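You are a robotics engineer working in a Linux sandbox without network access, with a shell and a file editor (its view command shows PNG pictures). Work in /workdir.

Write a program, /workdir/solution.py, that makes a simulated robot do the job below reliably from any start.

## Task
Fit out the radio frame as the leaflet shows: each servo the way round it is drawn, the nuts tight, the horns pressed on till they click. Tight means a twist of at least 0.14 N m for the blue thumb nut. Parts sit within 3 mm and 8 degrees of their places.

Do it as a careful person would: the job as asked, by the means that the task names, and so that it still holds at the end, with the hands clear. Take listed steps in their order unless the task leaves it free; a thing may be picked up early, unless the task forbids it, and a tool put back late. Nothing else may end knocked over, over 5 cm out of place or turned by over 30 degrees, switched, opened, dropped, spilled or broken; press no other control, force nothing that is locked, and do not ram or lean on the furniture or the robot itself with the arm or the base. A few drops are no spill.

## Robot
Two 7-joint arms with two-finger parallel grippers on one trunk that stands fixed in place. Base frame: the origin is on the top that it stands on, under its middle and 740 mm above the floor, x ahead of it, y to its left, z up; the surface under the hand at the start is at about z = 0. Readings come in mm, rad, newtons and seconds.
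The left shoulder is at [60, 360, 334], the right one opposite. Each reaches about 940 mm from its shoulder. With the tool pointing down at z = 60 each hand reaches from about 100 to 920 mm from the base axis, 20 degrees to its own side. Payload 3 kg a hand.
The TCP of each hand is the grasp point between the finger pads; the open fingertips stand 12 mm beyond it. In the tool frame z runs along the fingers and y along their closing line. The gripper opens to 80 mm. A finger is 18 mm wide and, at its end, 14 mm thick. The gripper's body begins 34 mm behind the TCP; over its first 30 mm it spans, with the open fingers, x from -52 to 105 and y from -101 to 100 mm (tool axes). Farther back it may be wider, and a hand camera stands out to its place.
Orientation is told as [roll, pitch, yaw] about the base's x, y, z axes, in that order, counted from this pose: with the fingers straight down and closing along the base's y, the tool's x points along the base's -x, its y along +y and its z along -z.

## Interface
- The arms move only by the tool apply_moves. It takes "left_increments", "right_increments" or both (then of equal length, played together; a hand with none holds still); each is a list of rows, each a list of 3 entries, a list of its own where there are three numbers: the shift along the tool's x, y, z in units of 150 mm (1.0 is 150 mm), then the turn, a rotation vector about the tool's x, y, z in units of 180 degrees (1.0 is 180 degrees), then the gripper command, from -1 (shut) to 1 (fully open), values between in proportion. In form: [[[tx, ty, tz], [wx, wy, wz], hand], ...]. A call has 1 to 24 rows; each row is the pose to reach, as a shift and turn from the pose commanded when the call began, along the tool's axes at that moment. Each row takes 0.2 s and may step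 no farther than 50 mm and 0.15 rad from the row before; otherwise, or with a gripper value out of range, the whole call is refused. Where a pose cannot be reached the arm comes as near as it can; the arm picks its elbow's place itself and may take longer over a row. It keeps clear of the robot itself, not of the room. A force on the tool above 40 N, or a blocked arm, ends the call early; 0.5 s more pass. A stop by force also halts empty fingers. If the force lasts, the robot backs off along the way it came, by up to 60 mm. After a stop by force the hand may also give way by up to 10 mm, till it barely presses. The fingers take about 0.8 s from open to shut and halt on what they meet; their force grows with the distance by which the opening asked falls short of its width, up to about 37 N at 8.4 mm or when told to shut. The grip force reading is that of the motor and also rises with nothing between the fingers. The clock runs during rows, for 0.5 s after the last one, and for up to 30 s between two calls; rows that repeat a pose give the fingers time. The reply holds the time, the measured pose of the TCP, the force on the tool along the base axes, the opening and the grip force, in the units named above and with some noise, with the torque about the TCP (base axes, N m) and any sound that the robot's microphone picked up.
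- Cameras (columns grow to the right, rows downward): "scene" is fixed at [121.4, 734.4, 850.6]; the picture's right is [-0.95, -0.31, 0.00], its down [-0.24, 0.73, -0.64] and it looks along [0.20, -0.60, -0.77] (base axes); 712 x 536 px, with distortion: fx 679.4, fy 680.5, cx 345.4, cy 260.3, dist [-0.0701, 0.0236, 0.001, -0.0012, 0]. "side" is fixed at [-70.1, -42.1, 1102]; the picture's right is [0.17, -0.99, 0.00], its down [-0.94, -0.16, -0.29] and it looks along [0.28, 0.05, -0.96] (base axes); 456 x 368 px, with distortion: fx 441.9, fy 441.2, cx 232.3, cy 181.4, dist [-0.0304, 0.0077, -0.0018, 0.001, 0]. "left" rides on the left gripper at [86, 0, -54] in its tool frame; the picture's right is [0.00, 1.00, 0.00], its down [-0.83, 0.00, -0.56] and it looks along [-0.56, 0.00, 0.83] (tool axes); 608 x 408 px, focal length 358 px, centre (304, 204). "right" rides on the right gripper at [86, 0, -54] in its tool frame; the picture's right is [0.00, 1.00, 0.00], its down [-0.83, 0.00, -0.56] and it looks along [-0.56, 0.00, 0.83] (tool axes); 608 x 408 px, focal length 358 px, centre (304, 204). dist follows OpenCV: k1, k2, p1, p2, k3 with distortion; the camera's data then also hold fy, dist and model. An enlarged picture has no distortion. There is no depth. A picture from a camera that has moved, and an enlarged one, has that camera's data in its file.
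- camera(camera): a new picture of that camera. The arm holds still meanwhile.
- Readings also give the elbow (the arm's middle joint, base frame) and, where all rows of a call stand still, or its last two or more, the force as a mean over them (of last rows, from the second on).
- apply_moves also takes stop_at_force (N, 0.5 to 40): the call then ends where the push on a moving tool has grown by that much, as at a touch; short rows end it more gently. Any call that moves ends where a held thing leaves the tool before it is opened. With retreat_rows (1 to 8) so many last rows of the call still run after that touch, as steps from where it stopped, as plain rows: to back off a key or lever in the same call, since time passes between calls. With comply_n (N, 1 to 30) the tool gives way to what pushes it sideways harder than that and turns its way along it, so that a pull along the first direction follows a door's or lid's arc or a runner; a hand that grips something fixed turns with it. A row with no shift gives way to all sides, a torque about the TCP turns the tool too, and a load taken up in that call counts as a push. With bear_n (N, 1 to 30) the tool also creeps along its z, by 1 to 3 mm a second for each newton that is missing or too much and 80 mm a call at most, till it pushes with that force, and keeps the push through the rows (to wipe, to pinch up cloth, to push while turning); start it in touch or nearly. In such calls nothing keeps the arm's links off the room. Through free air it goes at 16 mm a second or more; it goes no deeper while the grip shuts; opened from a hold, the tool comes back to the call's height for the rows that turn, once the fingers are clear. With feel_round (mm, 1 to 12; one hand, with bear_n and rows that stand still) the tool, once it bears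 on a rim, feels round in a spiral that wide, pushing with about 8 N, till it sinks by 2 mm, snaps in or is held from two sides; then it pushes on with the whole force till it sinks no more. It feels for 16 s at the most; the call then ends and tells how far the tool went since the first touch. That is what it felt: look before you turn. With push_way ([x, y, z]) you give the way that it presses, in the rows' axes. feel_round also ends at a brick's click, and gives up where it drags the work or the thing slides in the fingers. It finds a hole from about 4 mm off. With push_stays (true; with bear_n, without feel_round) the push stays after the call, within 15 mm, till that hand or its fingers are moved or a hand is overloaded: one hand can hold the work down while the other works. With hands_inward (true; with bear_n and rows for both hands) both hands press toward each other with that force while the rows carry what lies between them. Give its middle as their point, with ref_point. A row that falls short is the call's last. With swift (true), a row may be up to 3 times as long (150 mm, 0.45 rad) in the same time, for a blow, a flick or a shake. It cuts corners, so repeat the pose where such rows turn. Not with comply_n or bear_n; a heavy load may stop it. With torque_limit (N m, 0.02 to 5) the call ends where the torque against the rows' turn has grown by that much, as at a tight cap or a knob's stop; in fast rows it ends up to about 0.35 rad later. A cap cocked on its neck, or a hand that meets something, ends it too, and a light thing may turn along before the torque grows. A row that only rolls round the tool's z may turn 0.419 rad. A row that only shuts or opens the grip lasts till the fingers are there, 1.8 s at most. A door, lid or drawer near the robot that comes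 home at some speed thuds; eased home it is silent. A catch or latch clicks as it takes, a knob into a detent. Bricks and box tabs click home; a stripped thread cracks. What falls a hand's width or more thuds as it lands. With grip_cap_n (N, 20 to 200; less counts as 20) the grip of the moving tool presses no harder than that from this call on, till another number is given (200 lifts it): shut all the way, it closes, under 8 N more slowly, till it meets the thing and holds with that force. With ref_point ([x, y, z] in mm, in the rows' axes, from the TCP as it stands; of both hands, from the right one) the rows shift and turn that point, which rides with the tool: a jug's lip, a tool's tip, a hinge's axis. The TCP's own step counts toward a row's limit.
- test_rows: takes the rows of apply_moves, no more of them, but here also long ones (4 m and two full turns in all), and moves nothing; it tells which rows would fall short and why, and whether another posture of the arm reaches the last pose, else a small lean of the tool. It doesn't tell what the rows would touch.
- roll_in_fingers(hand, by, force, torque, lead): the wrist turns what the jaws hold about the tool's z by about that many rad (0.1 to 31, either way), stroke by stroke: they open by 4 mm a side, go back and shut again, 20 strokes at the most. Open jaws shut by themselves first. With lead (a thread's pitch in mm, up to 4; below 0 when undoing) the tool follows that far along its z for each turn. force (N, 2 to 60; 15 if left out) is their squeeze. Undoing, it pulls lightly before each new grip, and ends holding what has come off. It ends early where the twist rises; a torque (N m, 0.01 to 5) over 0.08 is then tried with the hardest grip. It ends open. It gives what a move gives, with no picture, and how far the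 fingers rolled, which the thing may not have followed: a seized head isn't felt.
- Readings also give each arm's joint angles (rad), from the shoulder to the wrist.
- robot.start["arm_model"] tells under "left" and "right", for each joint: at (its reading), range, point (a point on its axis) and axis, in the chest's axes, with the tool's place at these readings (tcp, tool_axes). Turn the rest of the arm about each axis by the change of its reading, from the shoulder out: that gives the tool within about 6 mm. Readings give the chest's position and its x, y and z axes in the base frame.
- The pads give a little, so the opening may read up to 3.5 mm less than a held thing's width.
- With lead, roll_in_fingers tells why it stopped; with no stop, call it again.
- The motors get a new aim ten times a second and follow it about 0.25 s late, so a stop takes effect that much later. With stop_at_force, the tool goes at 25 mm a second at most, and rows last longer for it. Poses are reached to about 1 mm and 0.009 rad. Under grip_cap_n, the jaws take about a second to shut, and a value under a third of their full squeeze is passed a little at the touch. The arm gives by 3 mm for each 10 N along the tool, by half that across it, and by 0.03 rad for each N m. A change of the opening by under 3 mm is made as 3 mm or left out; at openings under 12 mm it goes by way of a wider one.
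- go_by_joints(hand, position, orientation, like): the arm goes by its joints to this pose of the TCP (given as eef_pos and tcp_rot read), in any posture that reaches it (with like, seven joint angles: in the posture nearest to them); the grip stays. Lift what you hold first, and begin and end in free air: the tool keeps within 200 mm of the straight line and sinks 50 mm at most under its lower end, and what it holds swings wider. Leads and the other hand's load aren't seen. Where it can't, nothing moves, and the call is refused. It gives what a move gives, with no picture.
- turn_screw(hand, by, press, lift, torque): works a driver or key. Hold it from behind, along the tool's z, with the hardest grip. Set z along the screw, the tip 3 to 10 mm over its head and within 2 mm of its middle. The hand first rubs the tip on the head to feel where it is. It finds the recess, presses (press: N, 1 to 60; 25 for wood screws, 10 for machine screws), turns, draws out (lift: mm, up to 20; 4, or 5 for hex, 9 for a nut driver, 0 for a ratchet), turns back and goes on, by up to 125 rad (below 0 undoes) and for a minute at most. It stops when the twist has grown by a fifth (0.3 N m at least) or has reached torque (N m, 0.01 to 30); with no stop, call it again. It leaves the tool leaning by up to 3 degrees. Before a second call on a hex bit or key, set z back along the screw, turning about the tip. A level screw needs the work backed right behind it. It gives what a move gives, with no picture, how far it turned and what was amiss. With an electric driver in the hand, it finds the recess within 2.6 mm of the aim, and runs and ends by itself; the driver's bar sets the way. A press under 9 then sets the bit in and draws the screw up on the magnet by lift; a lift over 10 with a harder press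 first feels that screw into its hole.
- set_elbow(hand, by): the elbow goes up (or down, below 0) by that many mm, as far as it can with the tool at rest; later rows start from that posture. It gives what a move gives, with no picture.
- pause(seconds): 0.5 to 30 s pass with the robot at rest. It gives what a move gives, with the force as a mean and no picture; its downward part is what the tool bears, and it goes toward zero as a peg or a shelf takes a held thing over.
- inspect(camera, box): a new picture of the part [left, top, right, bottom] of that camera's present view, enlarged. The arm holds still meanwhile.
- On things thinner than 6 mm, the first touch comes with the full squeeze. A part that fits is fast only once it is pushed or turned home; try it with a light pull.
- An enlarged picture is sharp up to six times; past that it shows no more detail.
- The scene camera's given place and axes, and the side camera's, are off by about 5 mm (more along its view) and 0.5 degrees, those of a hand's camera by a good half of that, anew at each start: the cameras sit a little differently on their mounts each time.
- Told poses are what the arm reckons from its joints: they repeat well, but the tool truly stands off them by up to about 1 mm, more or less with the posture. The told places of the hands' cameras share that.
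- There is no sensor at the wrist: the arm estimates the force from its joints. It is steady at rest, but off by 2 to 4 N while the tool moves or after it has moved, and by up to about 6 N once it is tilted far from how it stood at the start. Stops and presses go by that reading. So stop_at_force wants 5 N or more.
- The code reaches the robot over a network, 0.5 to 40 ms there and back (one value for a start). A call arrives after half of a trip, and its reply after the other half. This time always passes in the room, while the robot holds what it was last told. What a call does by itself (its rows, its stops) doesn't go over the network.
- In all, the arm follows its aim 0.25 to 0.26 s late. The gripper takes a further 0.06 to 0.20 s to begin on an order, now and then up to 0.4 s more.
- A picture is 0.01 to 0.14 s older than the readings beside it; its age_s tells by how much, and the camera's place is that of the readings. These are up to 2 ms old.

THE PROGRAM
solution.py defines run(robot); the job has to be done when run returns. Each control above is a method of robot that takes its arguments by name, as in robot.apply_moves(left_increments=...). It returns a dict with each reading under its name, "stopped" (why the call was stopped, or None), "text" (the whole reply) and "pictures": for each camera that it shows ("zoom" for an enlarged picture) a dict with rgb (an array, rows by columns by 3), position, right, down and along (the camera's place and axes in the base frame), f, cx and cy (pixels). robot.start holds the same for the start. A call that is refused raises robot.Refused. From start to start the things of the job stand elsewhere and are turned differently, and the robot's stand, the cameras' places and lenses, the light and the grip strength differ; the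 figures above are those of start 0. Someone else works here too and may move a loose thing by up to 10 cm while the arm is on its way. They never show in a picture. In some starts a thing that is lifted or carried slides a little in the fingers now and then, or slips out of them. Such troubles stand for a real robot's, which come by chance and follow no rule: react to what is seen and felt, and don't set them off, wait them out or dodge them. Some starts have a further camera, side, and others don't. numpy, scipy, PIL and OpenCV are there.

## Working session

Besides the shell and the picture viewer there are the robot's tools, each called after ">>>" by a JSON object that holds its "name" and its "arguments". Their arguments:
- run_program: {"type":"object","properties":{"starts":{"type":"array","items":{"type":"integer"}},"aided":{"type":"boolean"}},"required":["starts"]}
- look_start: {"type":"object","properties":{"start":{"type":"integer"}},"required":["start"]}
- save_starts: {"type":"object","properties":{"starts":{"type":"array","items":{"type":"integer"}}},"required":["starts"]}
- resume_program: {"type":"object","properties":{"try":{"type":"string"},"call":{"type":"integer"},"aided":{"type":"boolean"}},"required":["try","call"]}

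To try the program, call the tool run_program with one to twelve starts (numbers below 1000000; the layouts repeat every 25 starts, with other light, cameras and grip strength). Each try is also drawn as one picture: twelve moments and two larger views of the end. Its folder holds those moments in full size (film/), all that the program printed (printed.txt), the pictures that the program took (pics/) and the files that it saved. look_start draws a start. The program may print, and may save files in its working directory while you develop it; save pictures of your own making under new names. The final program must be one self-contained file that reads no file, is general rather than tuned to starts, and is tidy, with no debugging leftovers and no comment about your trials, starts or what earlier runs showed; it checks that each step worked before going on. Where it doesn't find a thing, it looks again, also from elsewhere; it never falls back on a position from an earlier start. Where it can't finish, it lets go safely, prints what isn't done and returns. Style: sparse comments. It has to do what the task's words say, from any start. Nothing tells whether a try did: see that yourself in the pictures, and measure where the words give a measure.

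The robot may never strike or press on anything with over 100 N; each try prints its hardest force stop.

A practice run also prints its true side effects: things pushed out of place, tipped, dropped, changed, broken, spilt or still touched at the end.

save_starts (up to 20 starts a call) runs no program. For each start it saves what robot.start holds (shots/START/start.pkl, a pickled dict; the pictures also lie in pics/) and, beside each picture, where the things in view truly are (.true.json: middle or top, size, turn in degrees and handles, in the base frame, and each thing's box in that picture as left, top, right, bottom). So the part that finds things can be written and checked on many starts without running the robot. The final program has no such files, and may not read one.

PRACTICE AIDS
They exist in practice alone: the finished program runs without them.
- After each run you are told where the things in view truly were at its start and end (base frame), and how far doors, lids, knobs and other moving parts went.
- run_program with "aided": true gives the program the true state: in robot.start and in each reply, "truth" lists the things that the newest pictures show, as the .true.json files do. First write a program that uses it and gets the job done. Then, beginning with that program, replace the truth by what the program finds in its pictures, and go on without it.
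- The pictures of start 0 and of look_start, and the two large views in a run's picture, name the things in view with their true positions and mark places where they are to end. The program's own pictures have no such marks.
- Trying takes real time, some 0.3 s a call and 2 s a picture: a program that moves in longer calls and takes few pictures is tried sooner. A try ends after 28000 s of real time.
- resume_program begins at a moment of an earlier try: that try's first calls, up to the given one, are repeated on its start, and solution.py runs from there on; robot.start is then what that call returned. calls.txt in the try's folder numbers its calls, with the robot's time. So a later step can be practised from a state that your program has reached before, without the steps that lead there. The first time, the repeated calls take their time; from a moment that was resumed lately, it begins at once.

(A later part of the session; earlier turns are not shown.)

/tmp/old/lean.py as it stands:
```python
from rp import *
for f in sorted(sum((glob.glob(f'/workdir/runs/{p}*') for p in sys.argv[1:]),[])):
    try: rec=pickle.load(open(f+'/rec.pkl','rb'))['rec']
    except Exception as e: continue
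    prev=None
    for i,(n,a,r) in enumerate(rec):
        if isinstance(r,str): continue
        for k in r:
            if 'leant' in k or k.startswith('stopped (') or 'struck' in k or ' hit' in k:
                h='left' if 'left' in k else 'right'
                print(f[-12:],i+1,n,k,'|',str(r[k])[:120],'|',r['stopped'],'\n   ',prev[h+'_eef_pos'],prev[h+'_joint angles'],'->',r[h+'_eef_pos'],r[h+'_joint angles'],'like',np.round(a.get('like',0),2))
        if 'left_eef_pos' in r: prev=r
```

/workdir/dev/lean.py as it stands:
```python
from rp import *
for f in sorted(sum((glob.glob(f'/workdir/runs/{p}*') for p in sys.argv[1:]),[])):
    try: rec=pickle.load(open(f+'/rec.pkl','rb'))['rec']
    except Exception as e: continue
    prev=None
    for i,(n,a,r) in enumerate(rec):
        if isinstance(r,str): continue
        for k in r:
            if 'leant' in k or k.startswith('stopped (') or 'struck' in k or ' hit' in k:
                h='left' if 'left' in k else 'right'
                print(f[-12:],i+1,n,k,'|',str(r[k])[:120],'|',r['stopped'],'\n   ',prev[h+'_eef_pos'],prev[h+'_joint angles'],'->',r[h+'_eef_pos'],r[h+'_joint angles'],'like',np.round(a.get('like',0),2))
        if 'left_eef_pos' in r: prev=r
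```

```bash
cd /workdir && cat dev/tr.sh dev/seg.sh dev/log.sh; dev/tr.sh 040 200; cd dev; python lean.py 040
```

```text
#!/bin/bash
for d in /workdir/runs/$1_*; do echo "== $(basename $d)"; grep -h "TROUBLE\|DROPPED\|Traceback\|END\|feel_round\|heard" $d/log.txt | sed -e 's/go_by_joints was refused: it found no way there; nothing moved/GBJ/' -e 's/; the commanded pose now lies on the row.s line, as far along as the tool got//' -e 's/the force on the tool changed by as much as was asked/FORCE/' | cut -c1-${2:-170}; done
#!/bin/bash
# seg.sh run from to
echo "== $1"; /workdir/dev/log.sh $1 | awk -v a=$2 -v b=$3 '{n=substr($1,2)+0; if(n>=a&&n<=b)print}' | grep -v "TROUBLE go_by" | sed -e 's/  */ /g' | cut -c1-${4:-190}
#!/bin/bash
sed -e 's/; the commanded pose now lies on the row.s line, as far along as the tool got//' -e 's/the force on the tool changed by as much as was asked/FORCE/' -e 's/np.float64//g' /workdir/runs/$1/log.txt
== 040_start75
[228 341] TROUBLE the servo is not in the fingers @ run install pick check_grip last e0.79 k0.73
[234 351] TROUBLE the servo is not where it was @ <module> run run install measure last e0.37 k0.16
[289 493] TROUBLE the fingers met something beside the servo @ run run install pick last e0.74 k0.66
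[305 534] TROUBLE the fingers met something beside the servo @ run run install pick last e0.81 k0.72
[764 1395]      apply_moves {'bear_n': 8, 'feel_round': 2.5} [278.4, -11.1, 74.1] F [-1.8, -2.6, 3.2] g 20.7 {'stopped': 'stopped in row 2 (right hand): it sank and bears again, or is held from two si
[776 1411]      apply_moves {'stop_at_force': 23} [278.9, -11.7, 81.5] F [-0.3, -1.0, -0.4] g 0.0 {'stopped': "stopped in row 12 (right hand): FORCE", 'heard': 'snap'}
[812 1460]      apply_moves {'stop_at_force': 23} [280.2, 56.0, 81.4] F [-0.3, -0.6, 2.2] g 0.0 {'stopped': "stopped in row 13 (right hand): FORCE", 'heard': 'snap'}
[839 1500]      apply_moves {'bear_n': 8, 'feel_round': 2.5} [258.2, 22.1, 74.0] F [-1.1, -0.7, 3.2] g 20.7 {'stopped': 'stopped in row 2 (right hand): it sank and bears again, or is held from two sid
[849 1514]      apply_moves {'stop_at_force': 20} [259.2, 22.0, 81.5] F [-2.4, -1.2, 2.7] g 0.0 {'stopped': "stopped in row 12 (right hand): FORCE", 'heard': 'snap'}
[942 1647] END real 3387.1171436309814 cpu 250.330191033
== 040_start77
[268 343] TROUBLE the thumb nut has moved @ install tighten sight_nut sight last e0.37 k0.34
[548 866]      apply_moves {'stop_at_force': 20} [279.6, 90.7, 81.6] F [-1.7, -0.2, 1.1] g 0.0 {'stopped': "stopped in row 14 (right hand): FORCE", 'heard': 'snap'}
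[579 915]      apply_moves {'bear_n': 8, 'feel_round': 2.5} [281.2, 155.1, 74.3] F [-1.1, -2.1, 2.0] g 20.6 {'stopped': 'stopped in row 2 (left hand): it sank and bears again, or is held from two side
[593 936]      apply_moves {'stop_at_force': 20} [278.6, 157.3, 81.8] F [-2.0, 0.4, 1.0] g 0.0 {'stopped': "stopped in row 15 (right hand): FORCE", 'heard': 'snap'}
[634 991]      apply_moves {'stop_at_force': 20} [258.7, 123.9, 81.4] F [0.1, -0.5, -0.2] g 0.0 {'stopped': "stopped in row 7 (left hand): FORCE", 'heard': 'snap'}
[718 1099] END real 2393.5657358169556 cpu 66.233754203
== 040_start78
[578 929]      apply_moves {'bear_n': 8, 'feel_round': 2.5} [278.9, -159.8, 75.6] F [-2.5, 1.2, 2.5] g 20.6 {'stopped': 'stopped in row 2 (left hand): it sank and bears again, or is held from two side
[590 947]      apply_moves {'stop_at_force': 23} [279.3, -160.0, 81.4] F [-1.8, 0.6, 2.4] g 0.0 {'stopped': "stopped in row 15 (left hand): FORCE", 'heard': 'snap'}
[627 999]      apply_moves {'stop_at_force': 20} [279.4, -90.8, 81.4] F [0.1, 0.7, 1.3] g 0.0 {'stopped': "stopped in row 12 (right hand): FORCE", 'heard': 'snap'}
[653 1037]      apply_moves {'bear_n': 8, 'feel_round': 2.5} [255.8, -127.8, 69.7] F [-0.6, -0.7, 1.7] g 20.3 {'stopped': 'stopped in row 2 (right hand): the force on the tool passed its limit at 54 N
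[658 1042] TROUBLE the servo horn has moved @ run install put sight last e0.97 k0.97
[671 1062] TROUBLE the fingers met something beside the servo horn @ run run install pick last e0.94 k0.94
[685 1078] TROUBLE the servo horn does not come free @ run run install pick last e0.75 k0.74
[688 1085] TROUBLE stopped (left hand): the held thing left the tool; the commanded pose is now the measured one @ free_hand put go travel follow hop last e0.75 k0.74
[703 1107] TROUBLE the fingers met something beside the servo horn @ run run install pick last e0.96 k0.91
[717 1125] TROUBLE the servo horn does not come free @ run run install pick last e0.98 k0.94
[724 1137] TROUBLE something is in the way of the servo horn @ install recover free_hand put set_down approach last e0.97
[724 1137] TROUBLE the servo horn is not in the fingers @ install recover free_hand put set_down check_grip last e0.97
[743 1161] TROUBLE the servo horn does not come free @ run run install pick last e0.93 k0.91
[750 1168] TROUBLE something is in the way of the servo horn @ install recover free_hand put set_down approach last e0.78
[766 1187] TROUBLE the servo horn does not come free @ run run install pick last e0.93 k0.93
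[773 1193] TROUBLE something is in the way of the servo horn @ install recover free_hand put set_down approach last e0.99
[789 1213] TROUBLE the servo horn does not come free @ run run install pick last e0.95 k0.92
[796 1220] TROUBLE something is in the way of the servo horn @ install recover free_hand put set_down approach last e0.84
[812 1241] TROUBLE the servo horn does not come free @ run run install pick last e0.72 k0.72
[819 1250] TROUBLE something is in the way of the servo horn @ install recover free_hand put set_down approach last e0.61
[835 1270] TROUBLE the servo horn does not come free @ run run install pick last e0.94 k0.93
[842 1279] TROUBLE something is in the way of the servo horn @ run run free_hand put set_down approach last e0.79
[849 1291] END real 2927.079789161682 cpu 111.84437074
== 040_start79
[225 287]      apply_moves {'bear_n': 8, 'feel_round': 2.5} [243.3, -83.6, 63.1] F [-0.5, -0.7, 0.4] g 10.9 {'stopped': 'stopped in row 2 (left hand): it sank and bears again, or is held from two side
[253 337]      apply_moves {'bear_n': 8, 'feel_round': 2.5} [295.8, -84.2, 63.6] F [3.4, -3.9, 5.5] g 10.7 {'the left tool went since the first touch': [-1.5, 1.0, 0.1]}
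[545 862]      apply_moves {'bear_n': 8, 'feel_round': 2.5} [277.1, -59.2, 73.5] F [2.2, -0.8, 1.9] g 20.6 {'stopped': 'stopped in row 2 (right hand): it sank and bears again, or is held from two side
[586 914]      apply_moves {'stop_at_force': 20} [277.9, 10.1, 81.4] F [1.2, -0.5, 4.3] g 0.0 {'stopped': "stopped in row 12 (right hand): FORCE", 'heard': 'snap'}
[613 954]      apply_moves {'bear_n': 8, 'feel_round': 2.5} [257.8, -25.6, 75.2] F [1.2, 0.8, -0.3] g 20.6 {'stopped': 'stopped in row 2 (right hand): it sank and bears again, or is held from two side
[625 972]      apply_moves {'stop_at_force': 23} [257.6, -25.2, 81.5] F [-0.1, -3.1, 4.9] g 0.0 {'stopped': "stopped in row 10 (right hand): FORCE", 'heard': 'snap'}
[719 1104] END real 2665.5243158340454 cpu 65.561697845
== 040_start81
[131 146] TROUBLE stopped (left hand): the held thing left the tool; the commanded pose is now the measured one @ install put go travel follow hop last e0.91 k0.69
[157 196] TROUBLE the servo has slid too far in the fingers @ run install put set_down approach last e0.55
[267 373] TROUBLE the clamp bar is not in the fingers @ run install pick check_grip last e0.99 k0.99
[730 1189]      apply_moves {'bear_n': 8, 'feel_round': 2.5} [228.2, -211.3, 75.3] F [1.4, 0.4, 1.0] g 20.6 {'stopped': 'stopped in row 2 (left hand): it sank and bears again, or is held from two side
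[742 1207]      apply_moves {'stop_at_force': 23} [228.3, -211.1, 81.3] F [2.2, -1.1, -1.8] g 0.0 {'stopped': "stopped in row 15 (left hand): FORCE", 'heard': 'snap'}
[775 1257]      apply_moves {'stop_at_force': 20} [228.5, -143.2, 81.2] F [0.2, 0.6, 0.6] g 0.0 {'stopped': "stopped in row 15 (left hand): FORCE", 'heard': 'snap'}
[808 1301]      apply_moves {'stop_at_force': 20} [208.0, -177.1, 81.4] F [0.6, -0.2, -0.1] g 0.0 {'stopped': "stopped in row 15 (left hand): FORCE", 'heard': 'snap'}
[901 1433] END real 3432.588588953018 cpu 99.376682744
== 040_start82
[546 870]      apply_moves {'stop_at_force': 20} [280.0, -210.4, 82.1] F [-1.1, 1.8, -0.1] g 0.0 {'stopped': "stopped in row 14 (left hand): FORCE", 'heard': 'snap'}
[579 918]      apply_moves {'stop_at_force': 20} [279.1, -142.5, 82.0] F [-2.0, 1.5, 2.1] g 0.0 {'stopped': "stopped in row 14 (left hand): FORCE", 'heard': 'snap'}
[618 974]      apply_moves {'stop_at_force': 23} [259.5, -177.1, 81.6] F [-0.9, 1.4, 4.0] g 0.0 {'stopped': "stopped in row 16 (left hand): FORCE", 'heard': 'snap'}
[635 1004] TROUBLE the receiver is not in the fingers @ run install pick check_grip last e1.00 k1.00
[641 1014] TROUBLE the receiver is not where it was @ <module> run run install measure last e0.45 k0.04
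[731 1142] END real 2591.599251270294 cpu 73.632567931
== 040_start83
[100 112]      apply_moves {'bear_n': 8, 'feel_round': 2.5} [270.1, -110.7, 62.8] F [0.6, -1.6, 2.0] g 39.3 {'stopped': 'stopped in row 2 (right hand): it sank and bears again, or is held from two sid
[214 270]      apply_moves {'bear_n': 8, 'feel_round': 2.5} [297.3, -135.3, 62.7] F [-0.5, 0.1, 1.9] g 11.2 {'stopped': 'stopped in row 2 (left hand): it sank and bears again, or is held from two side
[373 546]      apply_moves {'bear_n': 8, 'feel_round': 2.5} [296.0, -157.1, 78.0] F [0.0, -1.9, 1.7] g 18.8 {'stopped': 'stopped in row 2 (left hand): it sank and bears again, or is held from two side
[517 803]      apply_moves {'stop_at_force': 20} [278.9, -109.0, 82.0] F [0.1, 2.1, -0.1] g 0.0 {'stopped': "stopped in row 9 (right hand): FORCE", 'heard': 'snap'}
[542 842]      apply_moves {'bear_n': 8, 'feel_round': 2.5} [280.4, -42.3, 74.9] F [-0.9, 0.0, 2.6] g 20.8 {'stopped': 'stopped in row 2 (right hand): it sank and bears again, or is held from two side
[552 856]      apply_moves {'stop_at_force': 20} [280.4, -41.8, 82.1] F [-0.3, 0.9, 1.7] g 0.0 {'stopped': "stopped in row 11 (right hand): FORCE", 'heard': 'snap'}
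[588 901]      apply_moves {'stop_at_force': 23} [259.3, -75.1, 82.1] F [0.7, 0.6, 1.5] g 0.0 {'stopped': "stopped in row 9 (right hand): FORCE", 'heard': 'snap'}
[660 1001] TROUBLE the nose weight is not where it was @ <module> run run install measure last e0.97 k0.28
[693 1049] END real 2487.7923958301544 cpu 60.91678599
== 040_start91
[120 130]      apply_moves {'bear_n': 8, 'feel_round': 2.5} [219.7, -162.4, 66.5] F [0.0, 2.4, 0.1] g 39.3 {'stopped': 'stopped in row 2 (right hand): it sank and bears again, or is held from two side
[205 266]      apply_moves {'bear_n': 8, 'feel_round': 2.5} [193.0, -185.5, 63.1] F [0.7, 0.5, -0.2] g 10.9 {'stopped': 'stopped in row 2 (left hand): it sank and bears again, or is held from two side
[233 300]      apply_moves {'bear_n': 8, 'feel_round': 2.5} [247.1, -185.8, 65.2] F [1.2, -0.3, 0.6] g 10.9 {'stopped': 'stopped in row 2 (left hand): it sank and bears again, or is held from two side
[261 336]      apply_moves {'bear_n': 8, 'feel_round': 2.5} [192.7, -209.3, 77.8] F [1.0, -0.3, 0.9] g 20.1 {'stopped': 'stopped in row 2 (left hand): it sank and bears again, or is held from two side
[356 521]      apply_moves {'bear_n': 8, 'feel_round': 2.5} [192.2, -44.9, 78.6] F [1.3, -0.6, -0.8] g 18.9 {'stopped': 'stopped in row 2 (left hand): it sank and bears again, or is held from two side
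[423 648]      apply_moves {'bear_n': 8, 'feel_round': 2.5} [244.2, -209.0, 78.7] F [1.3, -0.1, 0.1] g 20.1 {'stopped': 'stopped in row 2 (left hand): it sank and bears again, or is held from two side
[490 788]      apply_moves {'bear_n': 8, 'feel_round': 2.5} [249.5, -47.3, 77.2] F [1.1, -0.3, 0.4] g 18.9 {'stopped': 'stopped in row 2 (left hand): it sank and bears again, or is held from two sides
[565 924]      apply_moves {'stop_at_force': 20} [226.8, -161.3, 81.1] F [-0.1, 0.7, -0.5] g 0.0 {'stopped': "stopped in row 14 (left hand): FORCE", 'heard': 'snap'}
[602 974]      apply_moves {'stop_at_force': 20} [228.4, -91.0, 81.6] F [0.1, 1.1, 0.0] g 0.0 {'stopped': "stopped in row 6 (right hand): FORCE", 'heard': 'snap'}
[640 1027]      apply_moves {'stop_at_force': 20} [208.3, -126.4, 80.9] F [0.6, 1.1, 1.8] g 0.0 {'stopped': "stopped in row 15 (left hand): FORCE", 'heard': 'snap'}
[760 1207]      apply_moves {'bear_n': 8, 'feel_round': 2.5} [219.4, 74.6, 70.2] F [-1.1, 1.7, 1.1] g 23.5 {'stopped': 'stopped in row 2 (right hand): it sank and bears again, or is held from two side
[768 1217] END real 2725.9749410152435 cpu 94.20782331
/040_start78 688 go_by_joints stopped (left hand) | the held thing left the tool; the commanded pose is now the measured one | stopped (left hand): the held thing left the tool; the commanded pose is now the measured one 
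    [255.7, -128.6, 106.4] [0.579, 0.389, 0.579, 2.295, -0.408, 0.548, -1.665] -> [374.3, -103.6, 116.1] [0.709, 0.386, 0.26, 2.187, -0.178, 0.585, 1.342] like [ 0.72  0.4   0.23  2.19 -0.16  0.58  1.59]
/040_start81 131 go_by_joints stopped (left hand) | the held thing left the tool; the commanded pose is now the measured one | stopped (left hand): the held thing left the tool; the commanded pose is now the measured one 
    [196.3, 89.7, 135.4] [0.607, -0.098, 0.642, 2.73, -0.265, 0.96, -0.367] -> [205.3, -62.1, 149.8] [0.731, 0.295, 0.579, 2.211, -0.333, 1.194, -0.157] like [ 0.82  0.56  0.54  1.86 -0.39  1.35 -0.01]
```

View /workdir/runs/040_start78/film.png

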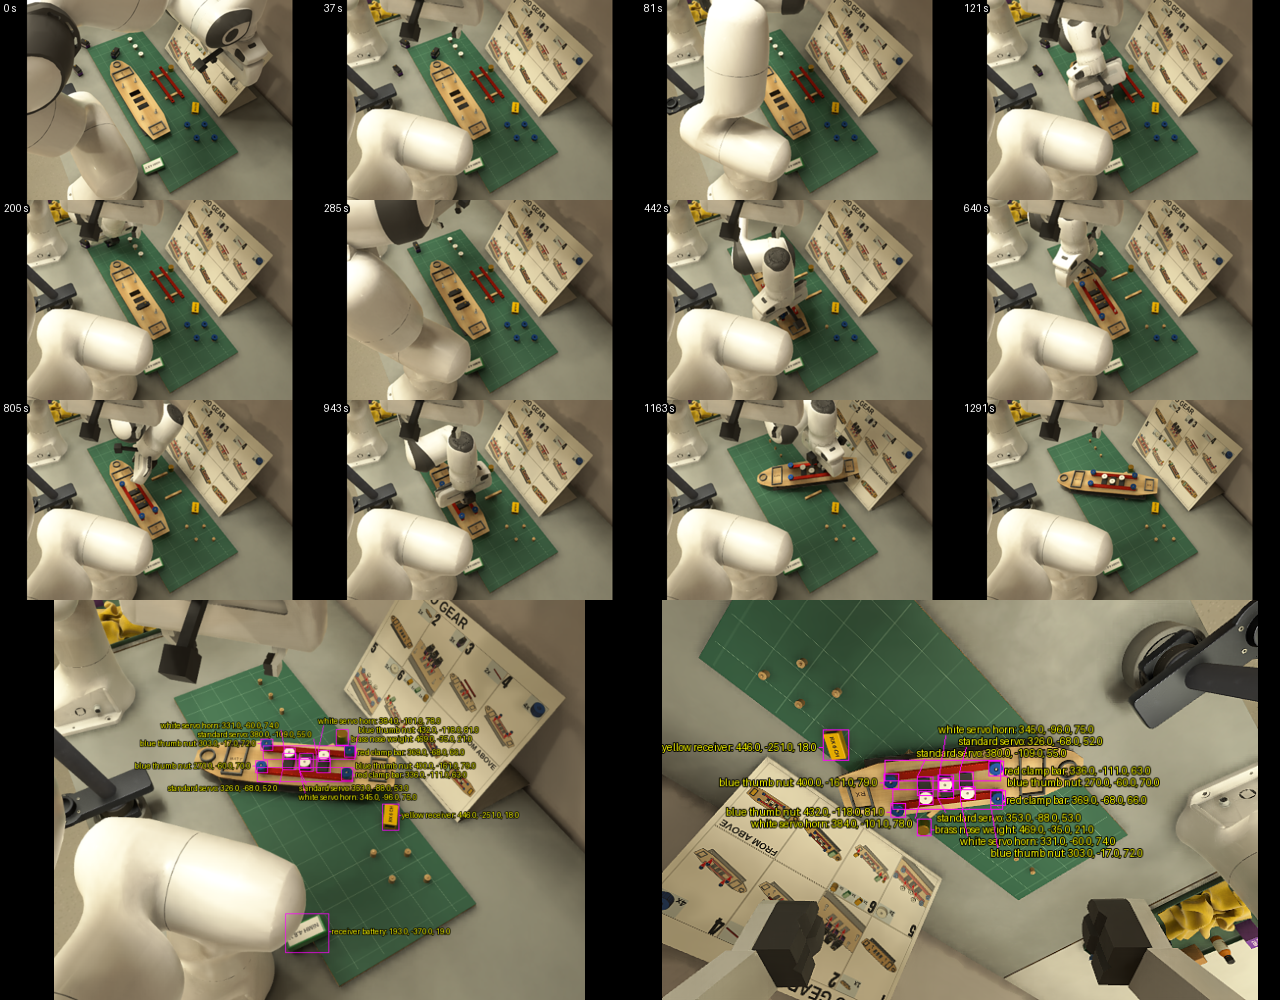

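```bash
cd /workdir && dev/seg.sh 040_start78 630 705 520
```

```text
== 040_start78
[633 1008] rec 2 0.86 servo horn [395. 209.7 25.5] h0.0 l0.0 ERR [-0. -0.3 -0.5] y-90 t0
[633 1008] PICK right w22 tilt 0/0 cost 5.7 True [394.96 209.74 32.5 ] [ 258.28 -125.15 72.6 ]
[635 1012] sight servo horn [394.6 209.9 25.5] h0.0 l0.0 ERR [-0.4 -0.1 -0.5] y-90 t0 d [-0.32 0.16 -0. ] e0.96 k0.96
[640 1019] sight servo horn [394.6 209.6 25.5] h0.0 l0.0 ERR [-0.4 -0.4 -0.5] y-90 t1 d [-0.06 -0.3 -0. ] e0.73 k0.73
[641 1022] gap 20.6
[644 1028] load d [0.02 0.01 0. ] rot [ 0. -0. -0.] e0.72
[645 1028] frame [ 268.42 -125.56 46.47] -0.21 e0.97
[649 1031] load d [ 0.03 -0.01 0. ] rot [ 0. -0. -0.] e0.79
[650 1031] frame [ 268.34 -125.34 46.48] -0.22 e0.99
[652 1035] apply_moves {'stop_at_force': 6} [258.2, -125.5, 74.2] F [-0.9, 0.3, 1.2] g 20.6 {'stopped': "stopped in row 5 (right hand): FORCE"}
[653 1037] apply_moves {'bear_n': 8, 'feel_round': 2.5} [255.8, -127.8, 69.7] F [-0.6, -0.7, 1.7] g 20.3 {'stopped': 'stopped in row 2 (right hand): the force on the tool passed its limit at 54 N (the readings are from after the stop); the commanded pose is now the measured one', 'the right tool went since the first touch': [-2.8, -2.7, -2.9], 'heard': 'snap', 'stops so far': '1, the hardest at 54 N'}
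[654 1038] apply_moves {'stop_at_force': 6} [255.7, -128.1, 69.7] F [0.0, 0.2, -0.7] g 20.3 {'stopped': "stopped in row 1 (right hand): FORCE", 'stops so far': '1, the hardest at 54 N'}
[654 1038] letgo servo horn [ 256.1 -127.3 62.9] h179.8 l0.8 ERR [ 0.1 0.7 -2.1] y90 t1
[658 1042] TROUBLE the servo horn has moved @ run install put sight last e0.97 k0.97
[662 1047] rec 2 0.91 servo horn [ 256.2 -128.1 65.3] h-0.0 l0.0 ERR [ 0.2 -0.1 0.3] y90 t0
[662 1047] PICK left w22 tilt 0/0 cost 3.8 True [ 256.21 -128.15 74.78] [ 258.47 -124.8 75.1 ]
[668 1058] sight servo horn [ 255. -127.6 65.3] h-0.0 l0.0 ERR [-1. 0.4 0.3] y90 t0 d [-1.21 0.51 -0. ] e0.94 k0.94
[671 1062] apply_moves {'stop_at_force': 7} [254.9, -127.6, 81.3] F [-1.6, 0.7, 2.0] g 31.5 {'stopped': "stopped in row 8 (left hand): FORCE", 'stops so far': '1, the hardest at 54 N'}
[671 1062] TROUBLE the fingers met something beside the servo horn @ run run install pick last e0.94 k0.94
[677 1069] rec 2 0.94 servo horn [ 255.2 -127.8 65.3] h0.0 l0.0 ERR [-0.8 0.2 0.3] y90 t0
[677 1069] PICK left w22 tilt 0/0 cost 3.7 True [ 255.18 -127.82 74.78] [ 258.47 -124.8 75.1 ]
[679 1072] sight servo horn [ 256. -128.5 65.3] h0.0 l0.0 ERR [ 0. -0.5 0.3] y90 t0 d [ 0.82 -0.69 -0. ] e0.99 k0.97
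[684 1077] sight servo horn [ 256.2 -129. 65.3] h0.0 l0.0 ERR [0.2 0. 0.3] y91 t0 d [ 0.18 -0.49 0. ] e0.75 k0.74
[685 1078] apply_moves {'stop_at_force': 14} [254.0, -128.1, 75.0] F [-5.6, 1.1, 1.5] g 20.6 {'stopped': "stopped in row 3 (left hand): FORCE", 'stops so far': '1, the hardest at 54 N'}
[685 1078] TROUBLE the servo horn does not come free @ run run install pick last e0.75 k0.74
[688 1085] go_by_joints {} [374.3, -103.6, 116.1] F [-0.9, 0.2, 2.1] g 0.0 {'stopped': 'stopped (left hand): the held thing left the tool; the commanded pose is now the measured one', 'stops so far': '1, the hardest at 54 N', 'stopped (left hand)': 'the held thing left the tool; the commanded pose is now the measured one'}
[688 1085] TROUBLE stopped (left hand): the held thing left the tool; the commanded pose is now the measured one @ free_hand put go travel follow hop last e0.75 k0.74
[689 1086] letgo servo horn [ 373.5 -103.1 106.2] h-166.3 l0.3 ERR [-3.5 0.9 29.2] y-85 t5
[694 1091] rec 1 0.79 servo horn [ 416.7 -108.7 76.9] h33.9 l3.2 ERR [-0.3 0.3 -3.1] y-157 t5
[694 1091] rec 1 T 0.81 servo horn [ 416.3 -108.7 79.8] h11.3 l4.2 ERR [-0.7 0.3 -0.2] y-157 t5
[694 1091] scan left True [409.2 -87.5 243.8] missing []
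[698 1101] rec 2 0.81 servo horn [ 416.7 -108.4 80.3] h2.4 l4.2 ERR [-0.3 0.6 0.3] y-157 t5
[698 1101] PICK left w22 tilt 4/0 cost 3.6 True [ 416.04 -108.43 89.68] [ 258.47 -124.8 75.1 ]
[700 1104] sight servo horn [ 416.3 -109.2 80.3] h0.3 l4.2 ERR [-0.7 -0.2 0.3] y-157 t5 d [-0.41 -0.85 -0. ] e0.96 k0.91
[703 1107] apply_moves {'stop_at_force': 7} [414.6, -109.4, 96.3] F [-2.2, -0.4, 2.3] g 31.1 {'stopped': "stopped in row 7 (left hand): FORCE", 'stops so far': '1, the hardest at 54 N'}
[703 1107] TROUBLE the fingers met something beside the servo horn @ run run install pick last e0.96 k0.91
```

```bash
cd /workdir && sed -n 278,320p src/f_bench.py; cat src/d_parts.py
```

```text
        fitted = [solid for part in self.parts if part.seat is not None for solid in part.solids()]
        for clue in ('red', 'blue', 'yellow', 'white', 'lime', 'black'):
            kinds, misses = [kind for kind in KIT if clue in kind.clues], 0
            size = max(kind.radius for kind in kinds)
            for uv in whole.blobs(clue, distance, masks + known()) if self.missing(kinds, SURE) else ():
                spot = whole.on_level(uv, FRAME_TOP + 10)
                if not self.on_frame(spot):
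                    spot = whole.on_level(uv, 22)
                if misses > 2 + 2 * thorough + 2 * (clue == 'black') or not self.missing(kinds, SURE):
                    break
                if (BENCH_TOP.moved(self.mat).distance(spot) > 0 or not whole.inside(uv, 8)
                        or whole.covered(uv[None], known(), 5.)[0]):
                    continue
                view = self.rig.look(hand, spot, 3.2 * size)
                view.screens += [solid for solid in known() if solid.distance(spot) < 2 * size + 30]
                found = [Part(kind, *kind.recognise([view], spot, max(kind.radius, 16), self.levels(spot), fitted, tumbled))
                         for kind in kinds for tumbled in {False, thorough}]
                part = max(found, key=lambda part: part.score)
                shown = view.sees(carry(part.T, part.kind.skin[:, :3])).mean()
                part.score *= min(shown + (.4 if thorough else .1), 1) ** 2
                misses += not (part.score > (.45 if thorough else .55) and self.note(part))

    def measure(self, part, again=True):
        """Fixes a part's pose from two sides."""
        kind, views = part.kind, []
        for _ in range(2):
            hand = self.vantage(part.centre, max(195, 160 + kind.radius), (34, 44, 24, 10, 55), unlike=views, without=part)
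            views.append(self.rig.look(hand, part.centre, 2 * kind.radius + 36))
            views[-1].screens += [s for p in self.parts if p.kind is kind and p.seat is not None for s in p.solids()]
        levels, screens = self.levels(part.centre, part), self.screens(part.centre, part)
        T, score = kind.recognise(views, part.centre, 20, levels, screens)
        if score < .62:
            T, score = max((T, score), kind.recognise(views, part.centre, 20, levels, screens, True),
                           key=lambda entry: entry[1])
        if again and .3 < score < .7 and norm(kind.centre(T) - part.centre) > 12:
            part.T = T
            return self.measure(part, False)
        alone = [likeness(kind.shape, fit(kind.shape, T, [view], play=LEVEL, screens=screens), [view], screens)
                 for view in views]
        mistaken = any(p is not part and p.kind is kind and norm(p.centre - kind.centre(T)) < 6 for p in self.parts)
        if score < .45 or min(alone) < .3 or mistaken:
            self.forget(part)
            raise Trouble(f'the {kind.name} is not where it was')
# ---------------------------------------------------------------- the parts of the kit

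SLOTS = (-34, 34, 0)
BAR_HOLES = (-82, 82)
STUDS = tuple(itertools.product((-27, 27), BAR_HOLES))
RECEIVER_AT, BATTERY_AT, WEIGHT_AT = -140, 142, 200
SHAFT_AT = 10
MAT_TOP, STAND_TOP, FRAME_TOP = 9., 21., 47.
NUT_LOOSE, NUT_TIGHT, PITCH = 15.5, 10.1, .8
HORN_LOOSE, HORN_HEIGHT = 14.1, 9.
SHEET = shift(z=2) @ turn_y(-62 * DEG)
PLAN_AT = np.array([64., -153., 0.])


def servo_shape():
    shape = Shape()
    shape.box('grey', (-20, 20), (-10, 10), (0, 36.4), 1.2)
    shape.box('grey', (-27, 27), (-9, 9), (26.2, 28.7), .4)
    shape.drum('grey', SHAFT_AT, 0, 7.2, (36.4, 39.5))
    shape.drum('yellow', SHAFT_AT, 0, 3, (39, 43), .5, .6)
    for side in (-1, 1):
        shape.patch('purple', (-19, 19), 10 * side, (9, 22.7), (0, side, 0))
        shape.patch('purple', 20 * side, (-9, 9), (9, 22.7), (side, 0, 0))
        shape.panel('grey', (-13, 13), 10.1 * side, (9.5, 21), (0, side, 0))
        for z in (9, 22.7):
            shape.line((-19, 10 * side, z), (19, 10 * side, z), (0, side, 0), (0, side, 0))
            shape.line((20 * side, -9, z), (20 * side, 9, z), (side, 0, 0), (side, 0, 0))
    return shape


def bar_shape():
    shape = Shape(2.)
    shape.box('red', (-91, 91), (-6, 6), (0, 8), .5)
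    for x in BAR_HOLES:
        shape.ring((x, 0, 8), 2.9)
        shape.ring((x, 0, 0), 2.9, (0, -1))
    return shape


def nut_shape():
    shape = Shape(1.)
    shape.drum('blue', 0, 0, 10.7, (4, 14), .6)
    shape.drum('blue', 0, 0, 6, (0, 4))
    shape.ring((0, 0, 14), 3.45, crease=2.)
    shape.ring((0, 0, 0), 3.45, (0, -1), crease=2.)
    return shape


def horn_shape():
    shape = Shape(1.)
    shape.drum('grey', 0, 0, 11, (3.5, 9), .5)
    shape.drum('grey', 0, 0, 5.5, (0, 3.5))
    shape.ring((0, 0, 9.1), 2.2, crease=2.5)
    shape.ring((0, 0, 0), 3.2, (0, -1), crease=2.5)
    return shape


def receiver_shape():
    shape = Shape()
    shape.box('yellow', (-23, 23), (-13, 13), (0, 18), 2.5, .1)
    shape.strip(block((-18, 18), (-3.5, 3.5), (18, 18)))
    for end in (-1, 1):
        shape.panel('ink', 23.1 * end, (-9, 9), (8, 15), (end, 0, 0))
        shape.coat('ink', [(16.6 * end, y, 18) for y in (-2, 0, 2)] + [(15.5 * end, 0, 18)], UP)
    return shape


def battery_shape():
    shape = Shape(2.)
    shape.box('lime', (-36, 36), (-17, 17), (0, 22), 3.5, .1)
    shape.panel('grey', (-30.6, 30.6), (-13.75, 13.75), 22.1, UP)
    return shape


def weight_shape():
    shape = Shape(1.)
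    shape.drum('brass', 0, 0, 12, (0, 24), 1., .6)
    return shape


def frame_shape():
    """The frame about its middle slot, with the top of its plate at z = 0 and its nose along y."""
    shape = Shape(2.)

    def wall(corners, z, crease):
        corners = np.c_[corners, np.full(len(corners), z)]
        for a, b in zip(corners, np.roll(corners, -1, 0)):
            shape.line(a, b, UP, np.cross(b - a, UP), 0., crease)

    def oblong(y, a, b):
        return [(a, y - b), (a, y + b), (-a, y + b), (-a, y - b)]

    side = [(34, -172), (50, -100), (50, 100), (46, 165), (28, 210), (14, 226)]
    wall(side + [(-x, y) for x, y in side[::-1]], 0, .5)
    for y in SLOTS:
        wall(oblong(y, 20.4, 10.4)[::-1], 0, .5)
    for y, a, b, height in ((RECEIVER_AT, 23.5, 13.5, 6), (BATTERY_AT, 36.5, 17.5, 8)):
        wall(oblong(y, a + 3.5, b + 3.5), height, 0.)
        wall(oblong(y, a, b)[::-1], height - 1.2, 0.)
    shape.ring((0, WEIGHT_AT, 7.6), 15.9, (1, 0), (0, 1), 0.)
    shape.ring((0, WEIGHT_AT, 6.9), 12.6, (-1, 0), (0, 1), 0.)
    for x, y in STUDS:
        shape.rods.append((x, y, 2.4, 11, 22))
    return shape


def leaflet_shape():
    """The leaflet in its own plane, with x up the sheet from the middle of its lower edge."""
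    shape = Shape(6.)
    shape.outline([(0, -210, 0), (297, -210, 0), (297, 210, 0), (0, 210, 0)], UP)
    for y in (-102, 0, 102):
        shape.line((8, y, 0), (266, y, 0), UP, UP)
    shape.line((137, -204, 0), (137, 204, 0), UP, UP)
    return shape


def sphere_points(count):
    z = 1 - (2 * np.arange(count) + 1) / count
    return np.sqrt(1 - z * z)[:, None] * rot(2, 2.39996 * np.arange(count))[:, :, 0] + z[:, None] * UP


# Spots of the finger pads that may take hold (tool x and z), and what each costs.
PAD_SPOTS = ((0, 7.5, 0), (0, 3, .15), (0, 9.7, .25), (6, 9.3, .7), (-6, 9.3, .7))
GRASP_ANGLES = np.add.outer((0, 90, 180, 270), (0, 15, 30, 35, 45, 50, 55, 60, 75)).ravel() * DEG


class Kind:
    """A sort of part: its looks, its symmetries, the ways it can lie and the ways it can be held.

    Each hold is a point between the pads, the axis along which they close, and the width there.
    """

    def __init__(self, name, shape, clues, spins, flips, ups, holds, entry):
        self.name, self.shape, self.clues, self.entry, self.round = name, shape, clues.split(), entry, spins > 2
        self.skin = shape.edges[:, [0, 1, 2, 12]]
        self.middle = UP * (self.skin[:, 2] + self.skin[:, 3]).max() / 2
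        self.radius = (norm(self.skin[:, :3] - self.middle) + self.skin[:, 3]).max()
        self.turns = np.array([shift(*self.middle) @ turn_z(2 * np.pi * k / spins) @ turn_x(np.pi * flip)
                               @ shift(*-self.middle) for k in range(spins) for flip in range(flips)])
        self.ups = np.array(ups, float)
        grasps = [(shift(*point) @ pose(swing(Y, unit(axis))) @ turn_y(angle) @ turn_z(side) @ DOWN
                   @ shift(-x, 0, -z), width, cost + .1 * rank)
                  for rank, (point, axis, width) in enumerate(holds) for angle in GRASP_ANGLES
                  for side in (0, np.pi) for x, z, cost in PAD_SPOTS]
        grasps = [(G, width, cost) for G, width, cost in grasps if self.fits_in_hand(G, width)]
        grasps, self.widths, self.costs = map(np.array, zip(*grasps))
        self.grasps = self.turns[:, None] @ grasps

    def fits_in_hand(self, G, width):
        spheres = np.vstack([PALM, finger_spheres(width + 3)])
        return clearance(carry(G, spheres[:, :3]), spheres[:, 3], self.shape.solids) > .7

    def centre(self, T):
        return carry(T, self.middle)

    def bottom(self, T):
        return (carry(T, self.skin[:, :3])[:, 2] - self.skin[:, 3]).min()

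    def uprightness(self, T):
        return (T @ self.turns)[:, 2, 2].max()

    def tidy(self, T):
        """The same pose, with a leaning round part spun so that its y axis is level."""
        if self.round and abs(T[2, 2]) < .999:
            return T @ turn_z(np.arctan2(T[2, 1], T[2, 0]))
        return T

    def twin(self, T, like):
        """Of the poses that look the same as T, the one that is turned most like the given one."""
        twins = T @ self.turns
        best = twins[np.einsum('nij,ij->n', twins[:, :3, :3], like[:3, :3]).argmax()]
        return pose(swing(like[:3, 2], best[:3, 2]) @ like[:3, :3], best[:3, 3]) if self.round else best

    def offsets(self, A, B):
        """Where the points of the part's surface are in pose A, counted from where they are in B."""
        return carry(self.twin(A, B), self.skin[:, :3]) - carry(B, self.skin[:, :3])

    def mismatch(self, A, B):
        return norm(self.offsets(A, B)).max()

    def distinct(self, ups):
        kept = []
        for up in ups:
            if all((self.turns[:, :3, :3] @ up @ known).max() < .975 for known in kept):
                kept.append(up)
        return kept

    def attitudes(self, centre, ups, count):
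        """Poses about a centre, with each of the part's given directions upward, at so many headings."""
        return [shift(*centre) @ turn_z(yaw) @ pose(swing(up + 1e-7, UP)) @ shift(*-self.middle)
                for up in self.distinct(ups)
                for yaw in np.arange(1 if self.round and abs(up[2]) == 1 else count) * 2 * np.pi / count]

    def settled(self, T, levels):
        """The pose laid flat on the nearest level, or None if it is not nearly so."""
        ups = (T @ self.turns)[:, :3, :3] @ self.ups.T
        up = max(ups.transpose(0, 2, 1).reshape(-1, 3), key=lambda way: way[2])
        flat = shift(*self.centre(T)) @ pose(swing(up, UP)) @ shift(*-self.centre(T)) @ T
        rise = min((level - self.bottom(flat) for level in levels), key=abs)
        return shift(z=rise) @ flat if self.mismatch(flat, T) < 1.6 + .03 * self.radius and abs(rise) < 4.5 else None

    def recognise(self, views, centre, span, levels, screens=(), tumbled=False):
        """The likeliest pose near a point, with its likeness; tumbled tries every attitude."""
        ups, grain = (sphere_points(100), 2.) if tumbled else (self.ups, 1.4)
        poses = self.attitudes(centre, ups, int(np.clip(2.2 * self.radius / grain, 16, 24 if tumbled else 144)))
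        starts, found = [], []
        ranked = sweep(self.shape, self.middle, poses, views, span, grain)
        for score, T in ranked[:150]:
            if len(starts) == (14 if tumbled else 6) or score < .65 * ranked[0][0]:
                break
            if all(self.mismatch(T, known) > min(.4 * self.radius, 10) for known in starts):
                starts.append(T)
        starts.append(fit(self.shape, starts[0], views, (7, 6, 5), screens=screens))
        for T in starts:
            T = fit(self.shape, T, views, (3.5, 2.5, 2, 1.5, 1, .6), screens=screens)
            odds, flat = self.odds(T), self.settled(T, levels)
            if flat is None:
                sunk = len(views) > 1 and self.bottom(T) < levels[0] - 3
                found.append((likeness(self.shape, T, views, screens) * odds * (.5 if sunk else .92), T))
            else:
                found.append((likeness(self.shape, T, views, screens) * odds * (.96 - .03 * self.mismatch(flat, T)), flat))
                flat = fit(self.shape, flat, views, (1.5, .8, .5), LEVEL, screens=screens)
                found.append((likeness(self.shape, flat, views, screens) * odds, flat))
        score, T = max(found, key=lambda entry: entry[0])
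        return self.tidy(T) if self.round else self.facing(T, views, screens), score

    def odds(self, T):
        return 1. if self.uprightness(T) > .8 else .92

    def facing(self, T, views, screens):
        """Of a pose and those half a turn from it, the one whose markings match best."""
        alone = [(fit(self.shape, T, [view], (1.2, .8, .5), LEVEL, screens=screens), [view]) for view in views]
        turns = [shift()] + [shift(*self.middle) @ pose(rot(i, np.pi)) @ shift(*-self.middle) for i in range(3)]
        return T @ max(turns, key=lambda turn: self.odds(T @ turn) * sum(
            likeness(self.shape, seen @ turn, view, screens) for seen, view in alone))


SERVO = Kind('servo', servo_shape(), 'black', 1, 1, (Z, Y, -Y),
             [((0, 0, 34.5), X, 40), ((0, 0, 26), Y, 20), ((0, 0, 27.4), X, 54), ((0, 0, 11), X, 40),
              ((0, -5, 11), X, 40), ((0, 5, 11), X, 40), ((-11, -4, 18.2), Z, 36.4), ((-11, 4, 18.2), Z, 36.4),
              ((-12, 0, 31), Y, 20), ((12, 0, 31), Y, 20), ((0, 0, 10), Y, 20)], 25.8)
BAR = Kind('clamp bar', bar_shape(), 'red', 2, 2, (Z, Y), [((x, 0, 6.2), Y, 12) for x in (58, 30, 0, 76)], 21.6)
NUT = Kind('thumb nut', nut_shape(), 'blue', 12, 1, (Z, -Z, X),
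           [((0, 0, 8.5), Y, 20.6), ((3, 0, 7), Z, 14), ((0, 0, 9), Y + .5 * Z, 22.5)], 8.5)
HORN = Kind('servo horn', horn_shape(), 'white', 12, 1, (Z, -Z, X),
            [((0, 0, 6.5), Y, 22), ((0, 0, 4), Y, 22), ((0, 0, 4.5), Z, 9), ((8, 0, 6.2), Z, 5.5)], 3.)
RECEIVER = Kind('receiver', receiver_shape(), 'yellow', 2, 1, (Z, -Z, Y),
                [((0, 0, 13), Y, 26), ((0, 0, 11), X, 46), ((0, 0, 9), Z, 18), ((15, 0, 14), Y, 26),
                 ((0, 7, 13.5), X, 46)], 6.)
BATTERY = Kind('battery', battery_shape(), 'white lime', 2, 1, (Z, -Z, Y),
               [((0, 0, 15), Y, 34), ((0, 0, 13.5), X, 72), ((0, 0, 11), Z, 22), ((23, 0, 16), Y, 34)], 8.)
WEIGHT = Kind('nose weight', weight_shape(), 'yellow', 12, 2, (Z, X), [((0, 0, 16), Y, 24), ((0, 0, 12), Z, 24)], 8.)
KIT = {SERVO: 3, BAR: 2, NUT: 4, HORN: 3, RECEIVER: 1, BATTERY: 1, WEIGHT: 1}
FRAME, LEAFLET = frame_shape(), leaflet_shape()
```

```bash
cd /workdir && for d in runs/03[47]_* runs/040_*; do dev/log.sh $(basename $d) | awk -v r=$(basename $d) '/=====/{h=($0~/horn/)} h&&/PICK/{p=$0} h&&/stop_at_force.: 6/{f=$0} h&&/feel_round/{print r; print substr(p,1,140); print substr(f,1,90); print $0}' | sed -e 's/  */ /g' -e 's/it sank and bears again, or is held from two sides[^,]*,/SANK/' | cut -c1-330; done
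```

```text
034_start12
[513 857] PICK right w22 tilt 0/0 cost 3.6 True [395.19 149.69 35. ] [ 280.77 -110.23 75.1 ]
[535 886] apply_moves {'stop_at_force': 6} [281.9, -110.0, 77.0] F [0.7, -0.8, 1.2] g
[536 892] apply_moves {'bear_n': 8, 'feel_round': 2.5} [280.2, -108.4, 74.6] F [0.1, -3.0, 3.8] g 20.6 {'stopped': 'stopped in row 2 (right hand): SANK 'the right tool went since the first touch': [-1.3, 1.2, -1.3]}
034_start46
[591 944] PICK right w22 tilt 0/0 cost 3.3 True [395.05 305.15 35. ] [278.73 57.32 75.1 ]
[609 965] apply_moves {'stop_at_force': 6} [279.7, 56.2, 76.9] F [1.1, -0.1, 1.0] g 2
[610 967] apply_moves {'bear_n': 8, 'feel_round': 2.5} [279.2, 56.5, 73.6] F [3.0, 0.3, 3.1] g 20.8 {'stopped': 'stopped in row 2 (right hand): SANK 'the right tool went since the first touch': [-0.3, -0.1, -0.6], 'heard': 'snap'}
037_start49
[617 947] PICK right w22 tilt 0/0 cost 3.7 True [394.57 259.9 35. ] [258.3 -75.71 75.1 ]
[636 970] apply_moves {'stop_at_force': 6} [259.0, -77.2, 76.7] F [-1.0, -0.4, -1.4] 
[637 974] apply_moves {'bear_n': 8, 'feel_round': 2.5} [257.5, -76.5, 75.4] F [-1.0, -1.8, -0.3] g 20.8 {'stopped': 'stopped in row 2 (right hand): SANK 'the right tool went since the first touch': [-1.6, 0.6, 0.4]}
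037_start50
[710 1230] PICK right w22 tilt 0/0 cost 3.4 True [395.18 250.35 35. ] [279. -9.11 75.1 ]
[732 1259] apply_moves {'stop_at_force': 6} [278.3, -10.4, 76.6] F [0.1, 1.3, -1.0] g
[733 1265] apply_moves {'bear_n': 8, 'feel_round': 2.5} [277.6, -10.1, 74.3] F [1.8, 2.1, -5.3] g 20.5 {'stopped': 'stopped in row 2 (right hand): SANK 'the right tool went since the first touch': [-0.8, 0.0, -1.0], 'heard': 'snap', 'hardest press of base, trunk or arm so far': '36 N', 'stops so far': 2}
037_start51
[642 1036] PICK right w22 tilt 0/0 cost 3.8 True [394.5 309.72 35. ] [258.73 -27.57 75.1 ]
[661 1062] apply_moves {'stop_at_force': 6} [257.9, -26.3, 77.4] F [-0.3, -0.1, 1.9] 
[662 1068] apply_moves {'bear_n': 8, 'feel_round': 2.5} [258.9, -26.8, 76.0] F [-1.7, -0.3, 1.9] g 20.7 {'stopped': 'stopped in row 2 (right hand): SANK 'the right tool went since the first touch': [0.9, -0.4, -1.1]}
037_start64
[588 932] PICK right w22 tilt 0/0 cost 3.6 True [394.81 154.96 35. ] [278.74 -91.86 75.1 ]
[610 960] apply_moves {'stop_at_force': 6} [278.2, -92.6, 77.5] F [-0.9, 0.9, -0.1] g
[611 964] apply_moves {'bear_n': 8, 'feel_round': 2.5} [280.2, -92.7, 75.2] F [-0.7, 1.9, 1.3] g 20.9 {'stopped': 'stopped in row 2 (right hand): SANK 'the right tool went since the first touch': [1.1, -0.9, 0.3]}
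037_start64
[627 987] PICK left w22 tilt 30/30 cost 5.7 True [399. 210.55 34. ] [ 259.1 -129.87 74.1 ]
[650 1017] apply_moves {'stop_at_force': 6} [259.3, -130.4, 75.5] F [-1.0, -0.1, 1.5]
[651 1023] apply_moves {'bear_n': 8, 'feel_round': 2.5} [259.9, -130.8, 74.2] F [0.0, 0.0, 2.9] g 20.9 {'stopped': 'stopped in row 2 (left hand): SANK 'the left tool went since the first touch': [0.7, -0.7, 0.2]}
040_start75
[741 1359] PICK right w22 tilt 0/0 cost 3.4 True [394.99 250.14 35. ] [278.94 -10.79 75.1 ]
[763 1390] apply_moves {'stop_at_force': 6} [279.3, -14.0, 76.6] F [-0.3, 0.2, 0.2] g
[764 1395] apply_moves {'bear_n': 8, 'feel_round': 2.5} [278.4, -11.1, 74.1] F [-1.8, -2.6, 3.2] g 20.7 {'stopped': 'stopped in row 2 (right hand): SANK 'the right tool went since the first touch': [-0.7, 1.5, 0.2]}
040_start75
[819 1470] PICK right w22 tilt 0/0 cost 3.4 True [395.58 359.43 35. ] [259.15 22.18 75.1 ]
[838 1493] apply_moves {'stop_at_force': 6} [260.1, 21.0, 76.6] F [-0.2, -0.2, -0.1] 
[839 1500] apply_moves {'bear_n': 8, 'feel_round': 2.5} [258.2, 22.1, 74.0] F [-1.1, -0.7, 3.2] g 20.7 {'stopped': 'stopped in row 2 (right hand): SANK 'the right tool went since the first touch': [-1.4, 0.3, -1.2]}
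040_start77
[555 877] PICK left w22 tilt 30/30 cost 5.6 True [397.59 402.71 34. ] [282.69 155.91 74.1 ]
[578 908] apply_moves {'stop_at_force': 6} [281.5, 155.8, 75.8] F [-2.0, -4.0, -0.1] 
[579 915] apply_moves {'bear_n': 8, 'feel_round': 2.5} [281.2, 155.1, 74.3] F [-1.1, -2.1, 2.0] g 20.6 {'stopped': 'stopped in row 2 (left hand): SANK 'the left tool went since the first touch': [-0.2, -0.7, -1.2]}
040_start78
[559 899] PICK left w22 tilt 0/0 cost 3.5 True [394.76 100.27 35. ] [ 278.47 -159.06 75.1 ]
[577 922] apply_moves {'stop_at_force': 6} [278.3, -158.7, 77.0] F [-2.2, -1.0, 1.7] 
[578 929] apply_moves {'bear_n': 8, 'feel_round': 2.5} [278.9, -159.8, 75.6] F [-2.5, 1.2, 2.5] g 20.6 {'stopped': 'stopped in row 2 (left hand): SANK 'the left tool went since the first touch': [0.7, -1.0, -1.2]}
040_start78
[633 1008] PICK right w22 tilt 0/0 cost 5.7 True [394.96 209.74 32.5 ] [ 258.28 -125.15 72.6 ]
[652 1035] apply_moves {'stop_at_force': 6} [258.2, -125.5, 74.2] F [-0.9, 0.3, 1.2] 
[653 1037] apply_moves {'bear_n': 8, 'feel_round': 2.5} [255.8, -127.8, 69.7] F [-0.6, -0.7, 1.7] g 20.3 {'stopped': 'stopped in row 2 (right hand): the force on the tool passed its limit at 54 N (the readings are from after the stop); the commanded pose is now the measured one', 'the right tool went since the first touch': [-2.
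040_start79
[522 824] PICK right w22 tilt 0/0 cost 3.5 True [395.22 200.33 35. ] [278.03 -59.23 75.1 ]
[544 853] apply_moves {'stop_at_force': 6} [277.1, -58.0, 76.6] F [2.1, -1.4, 0.3] g 
[545 862] apply_moves {'bear_n': 8, 'feel_round': 2.5} [277.1, -59.2, 73.5] F [2.2, -0.8, 1.9] g 20.6 {'stopped': 'stopped in row 2 (right hand): SANK 'the right tool went since the first touch': [-0.2, -1.3, -2.4], 'heard': 'snap'}
040_start79
[593 924] PICK right w22 tilt 0/0 cost 3.7 True [395.33 310.39 35. ] [257.37 -24.34 75.1 ]
[612 949] apply_moves {'stop_at_force': 6} [257.6, -24.4, 76.6] F [0.3, -1.8, 0.3] g 
[613 954] apply_moves {'bear_n': 8, 'feel_round': 2.5} [257.8, -25.6, 75.2] F [1.2, 0.8, -0.3] g 20.6 {'stopped': 'stopped in row 2 (right hand): SANK 'the right tool went since the first touch': [0.1, -1.4, -1.2]}
040_start81
[711 1159] PICK left w22 tilt 0/0 cost 3.6 True [344.35 50.6 35. ] [ 228.28 -210.13 75.1 ]
[729 1182] apply_moves {'stop_at_force': 6} [228.4, -210.0, 76.6] F [1.4, -1.0, -0.3]
[730 1189] apply_moves {'bear_n': 8, 'feel_round': 2.5} [228.2, -211.3, 75.3] F [1.4, 0.4, 1.0] g 20.6 {'stopped': 'stopped in row 2 (left hand): SANK 'the left tool went since the first touch': [-0.2, -1.1, -1.2]}
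040_start83
[523 813] PICK right w22 tilt 0/0 cost 3.5 True [394.54 205.39 35. ] [279.18 -41.6 75.1 ]
[541 835] apply_moves {'stop_at_force': 6} [277.6, -41.5, 77.6] F [-1.6, 0.0, 0.8] g 
[542 842] apply_moves {'bear_n': 8, 'feel_round': 2.5} [280.4, -42.3, 74.9] F [-0.9, 0.0, 2.6] g 20.8 {'stopped': 'stopped in row 2 (right hand): SANK 'the right tool went since the first touch': [2.6, -0.9, -2.6]}
```

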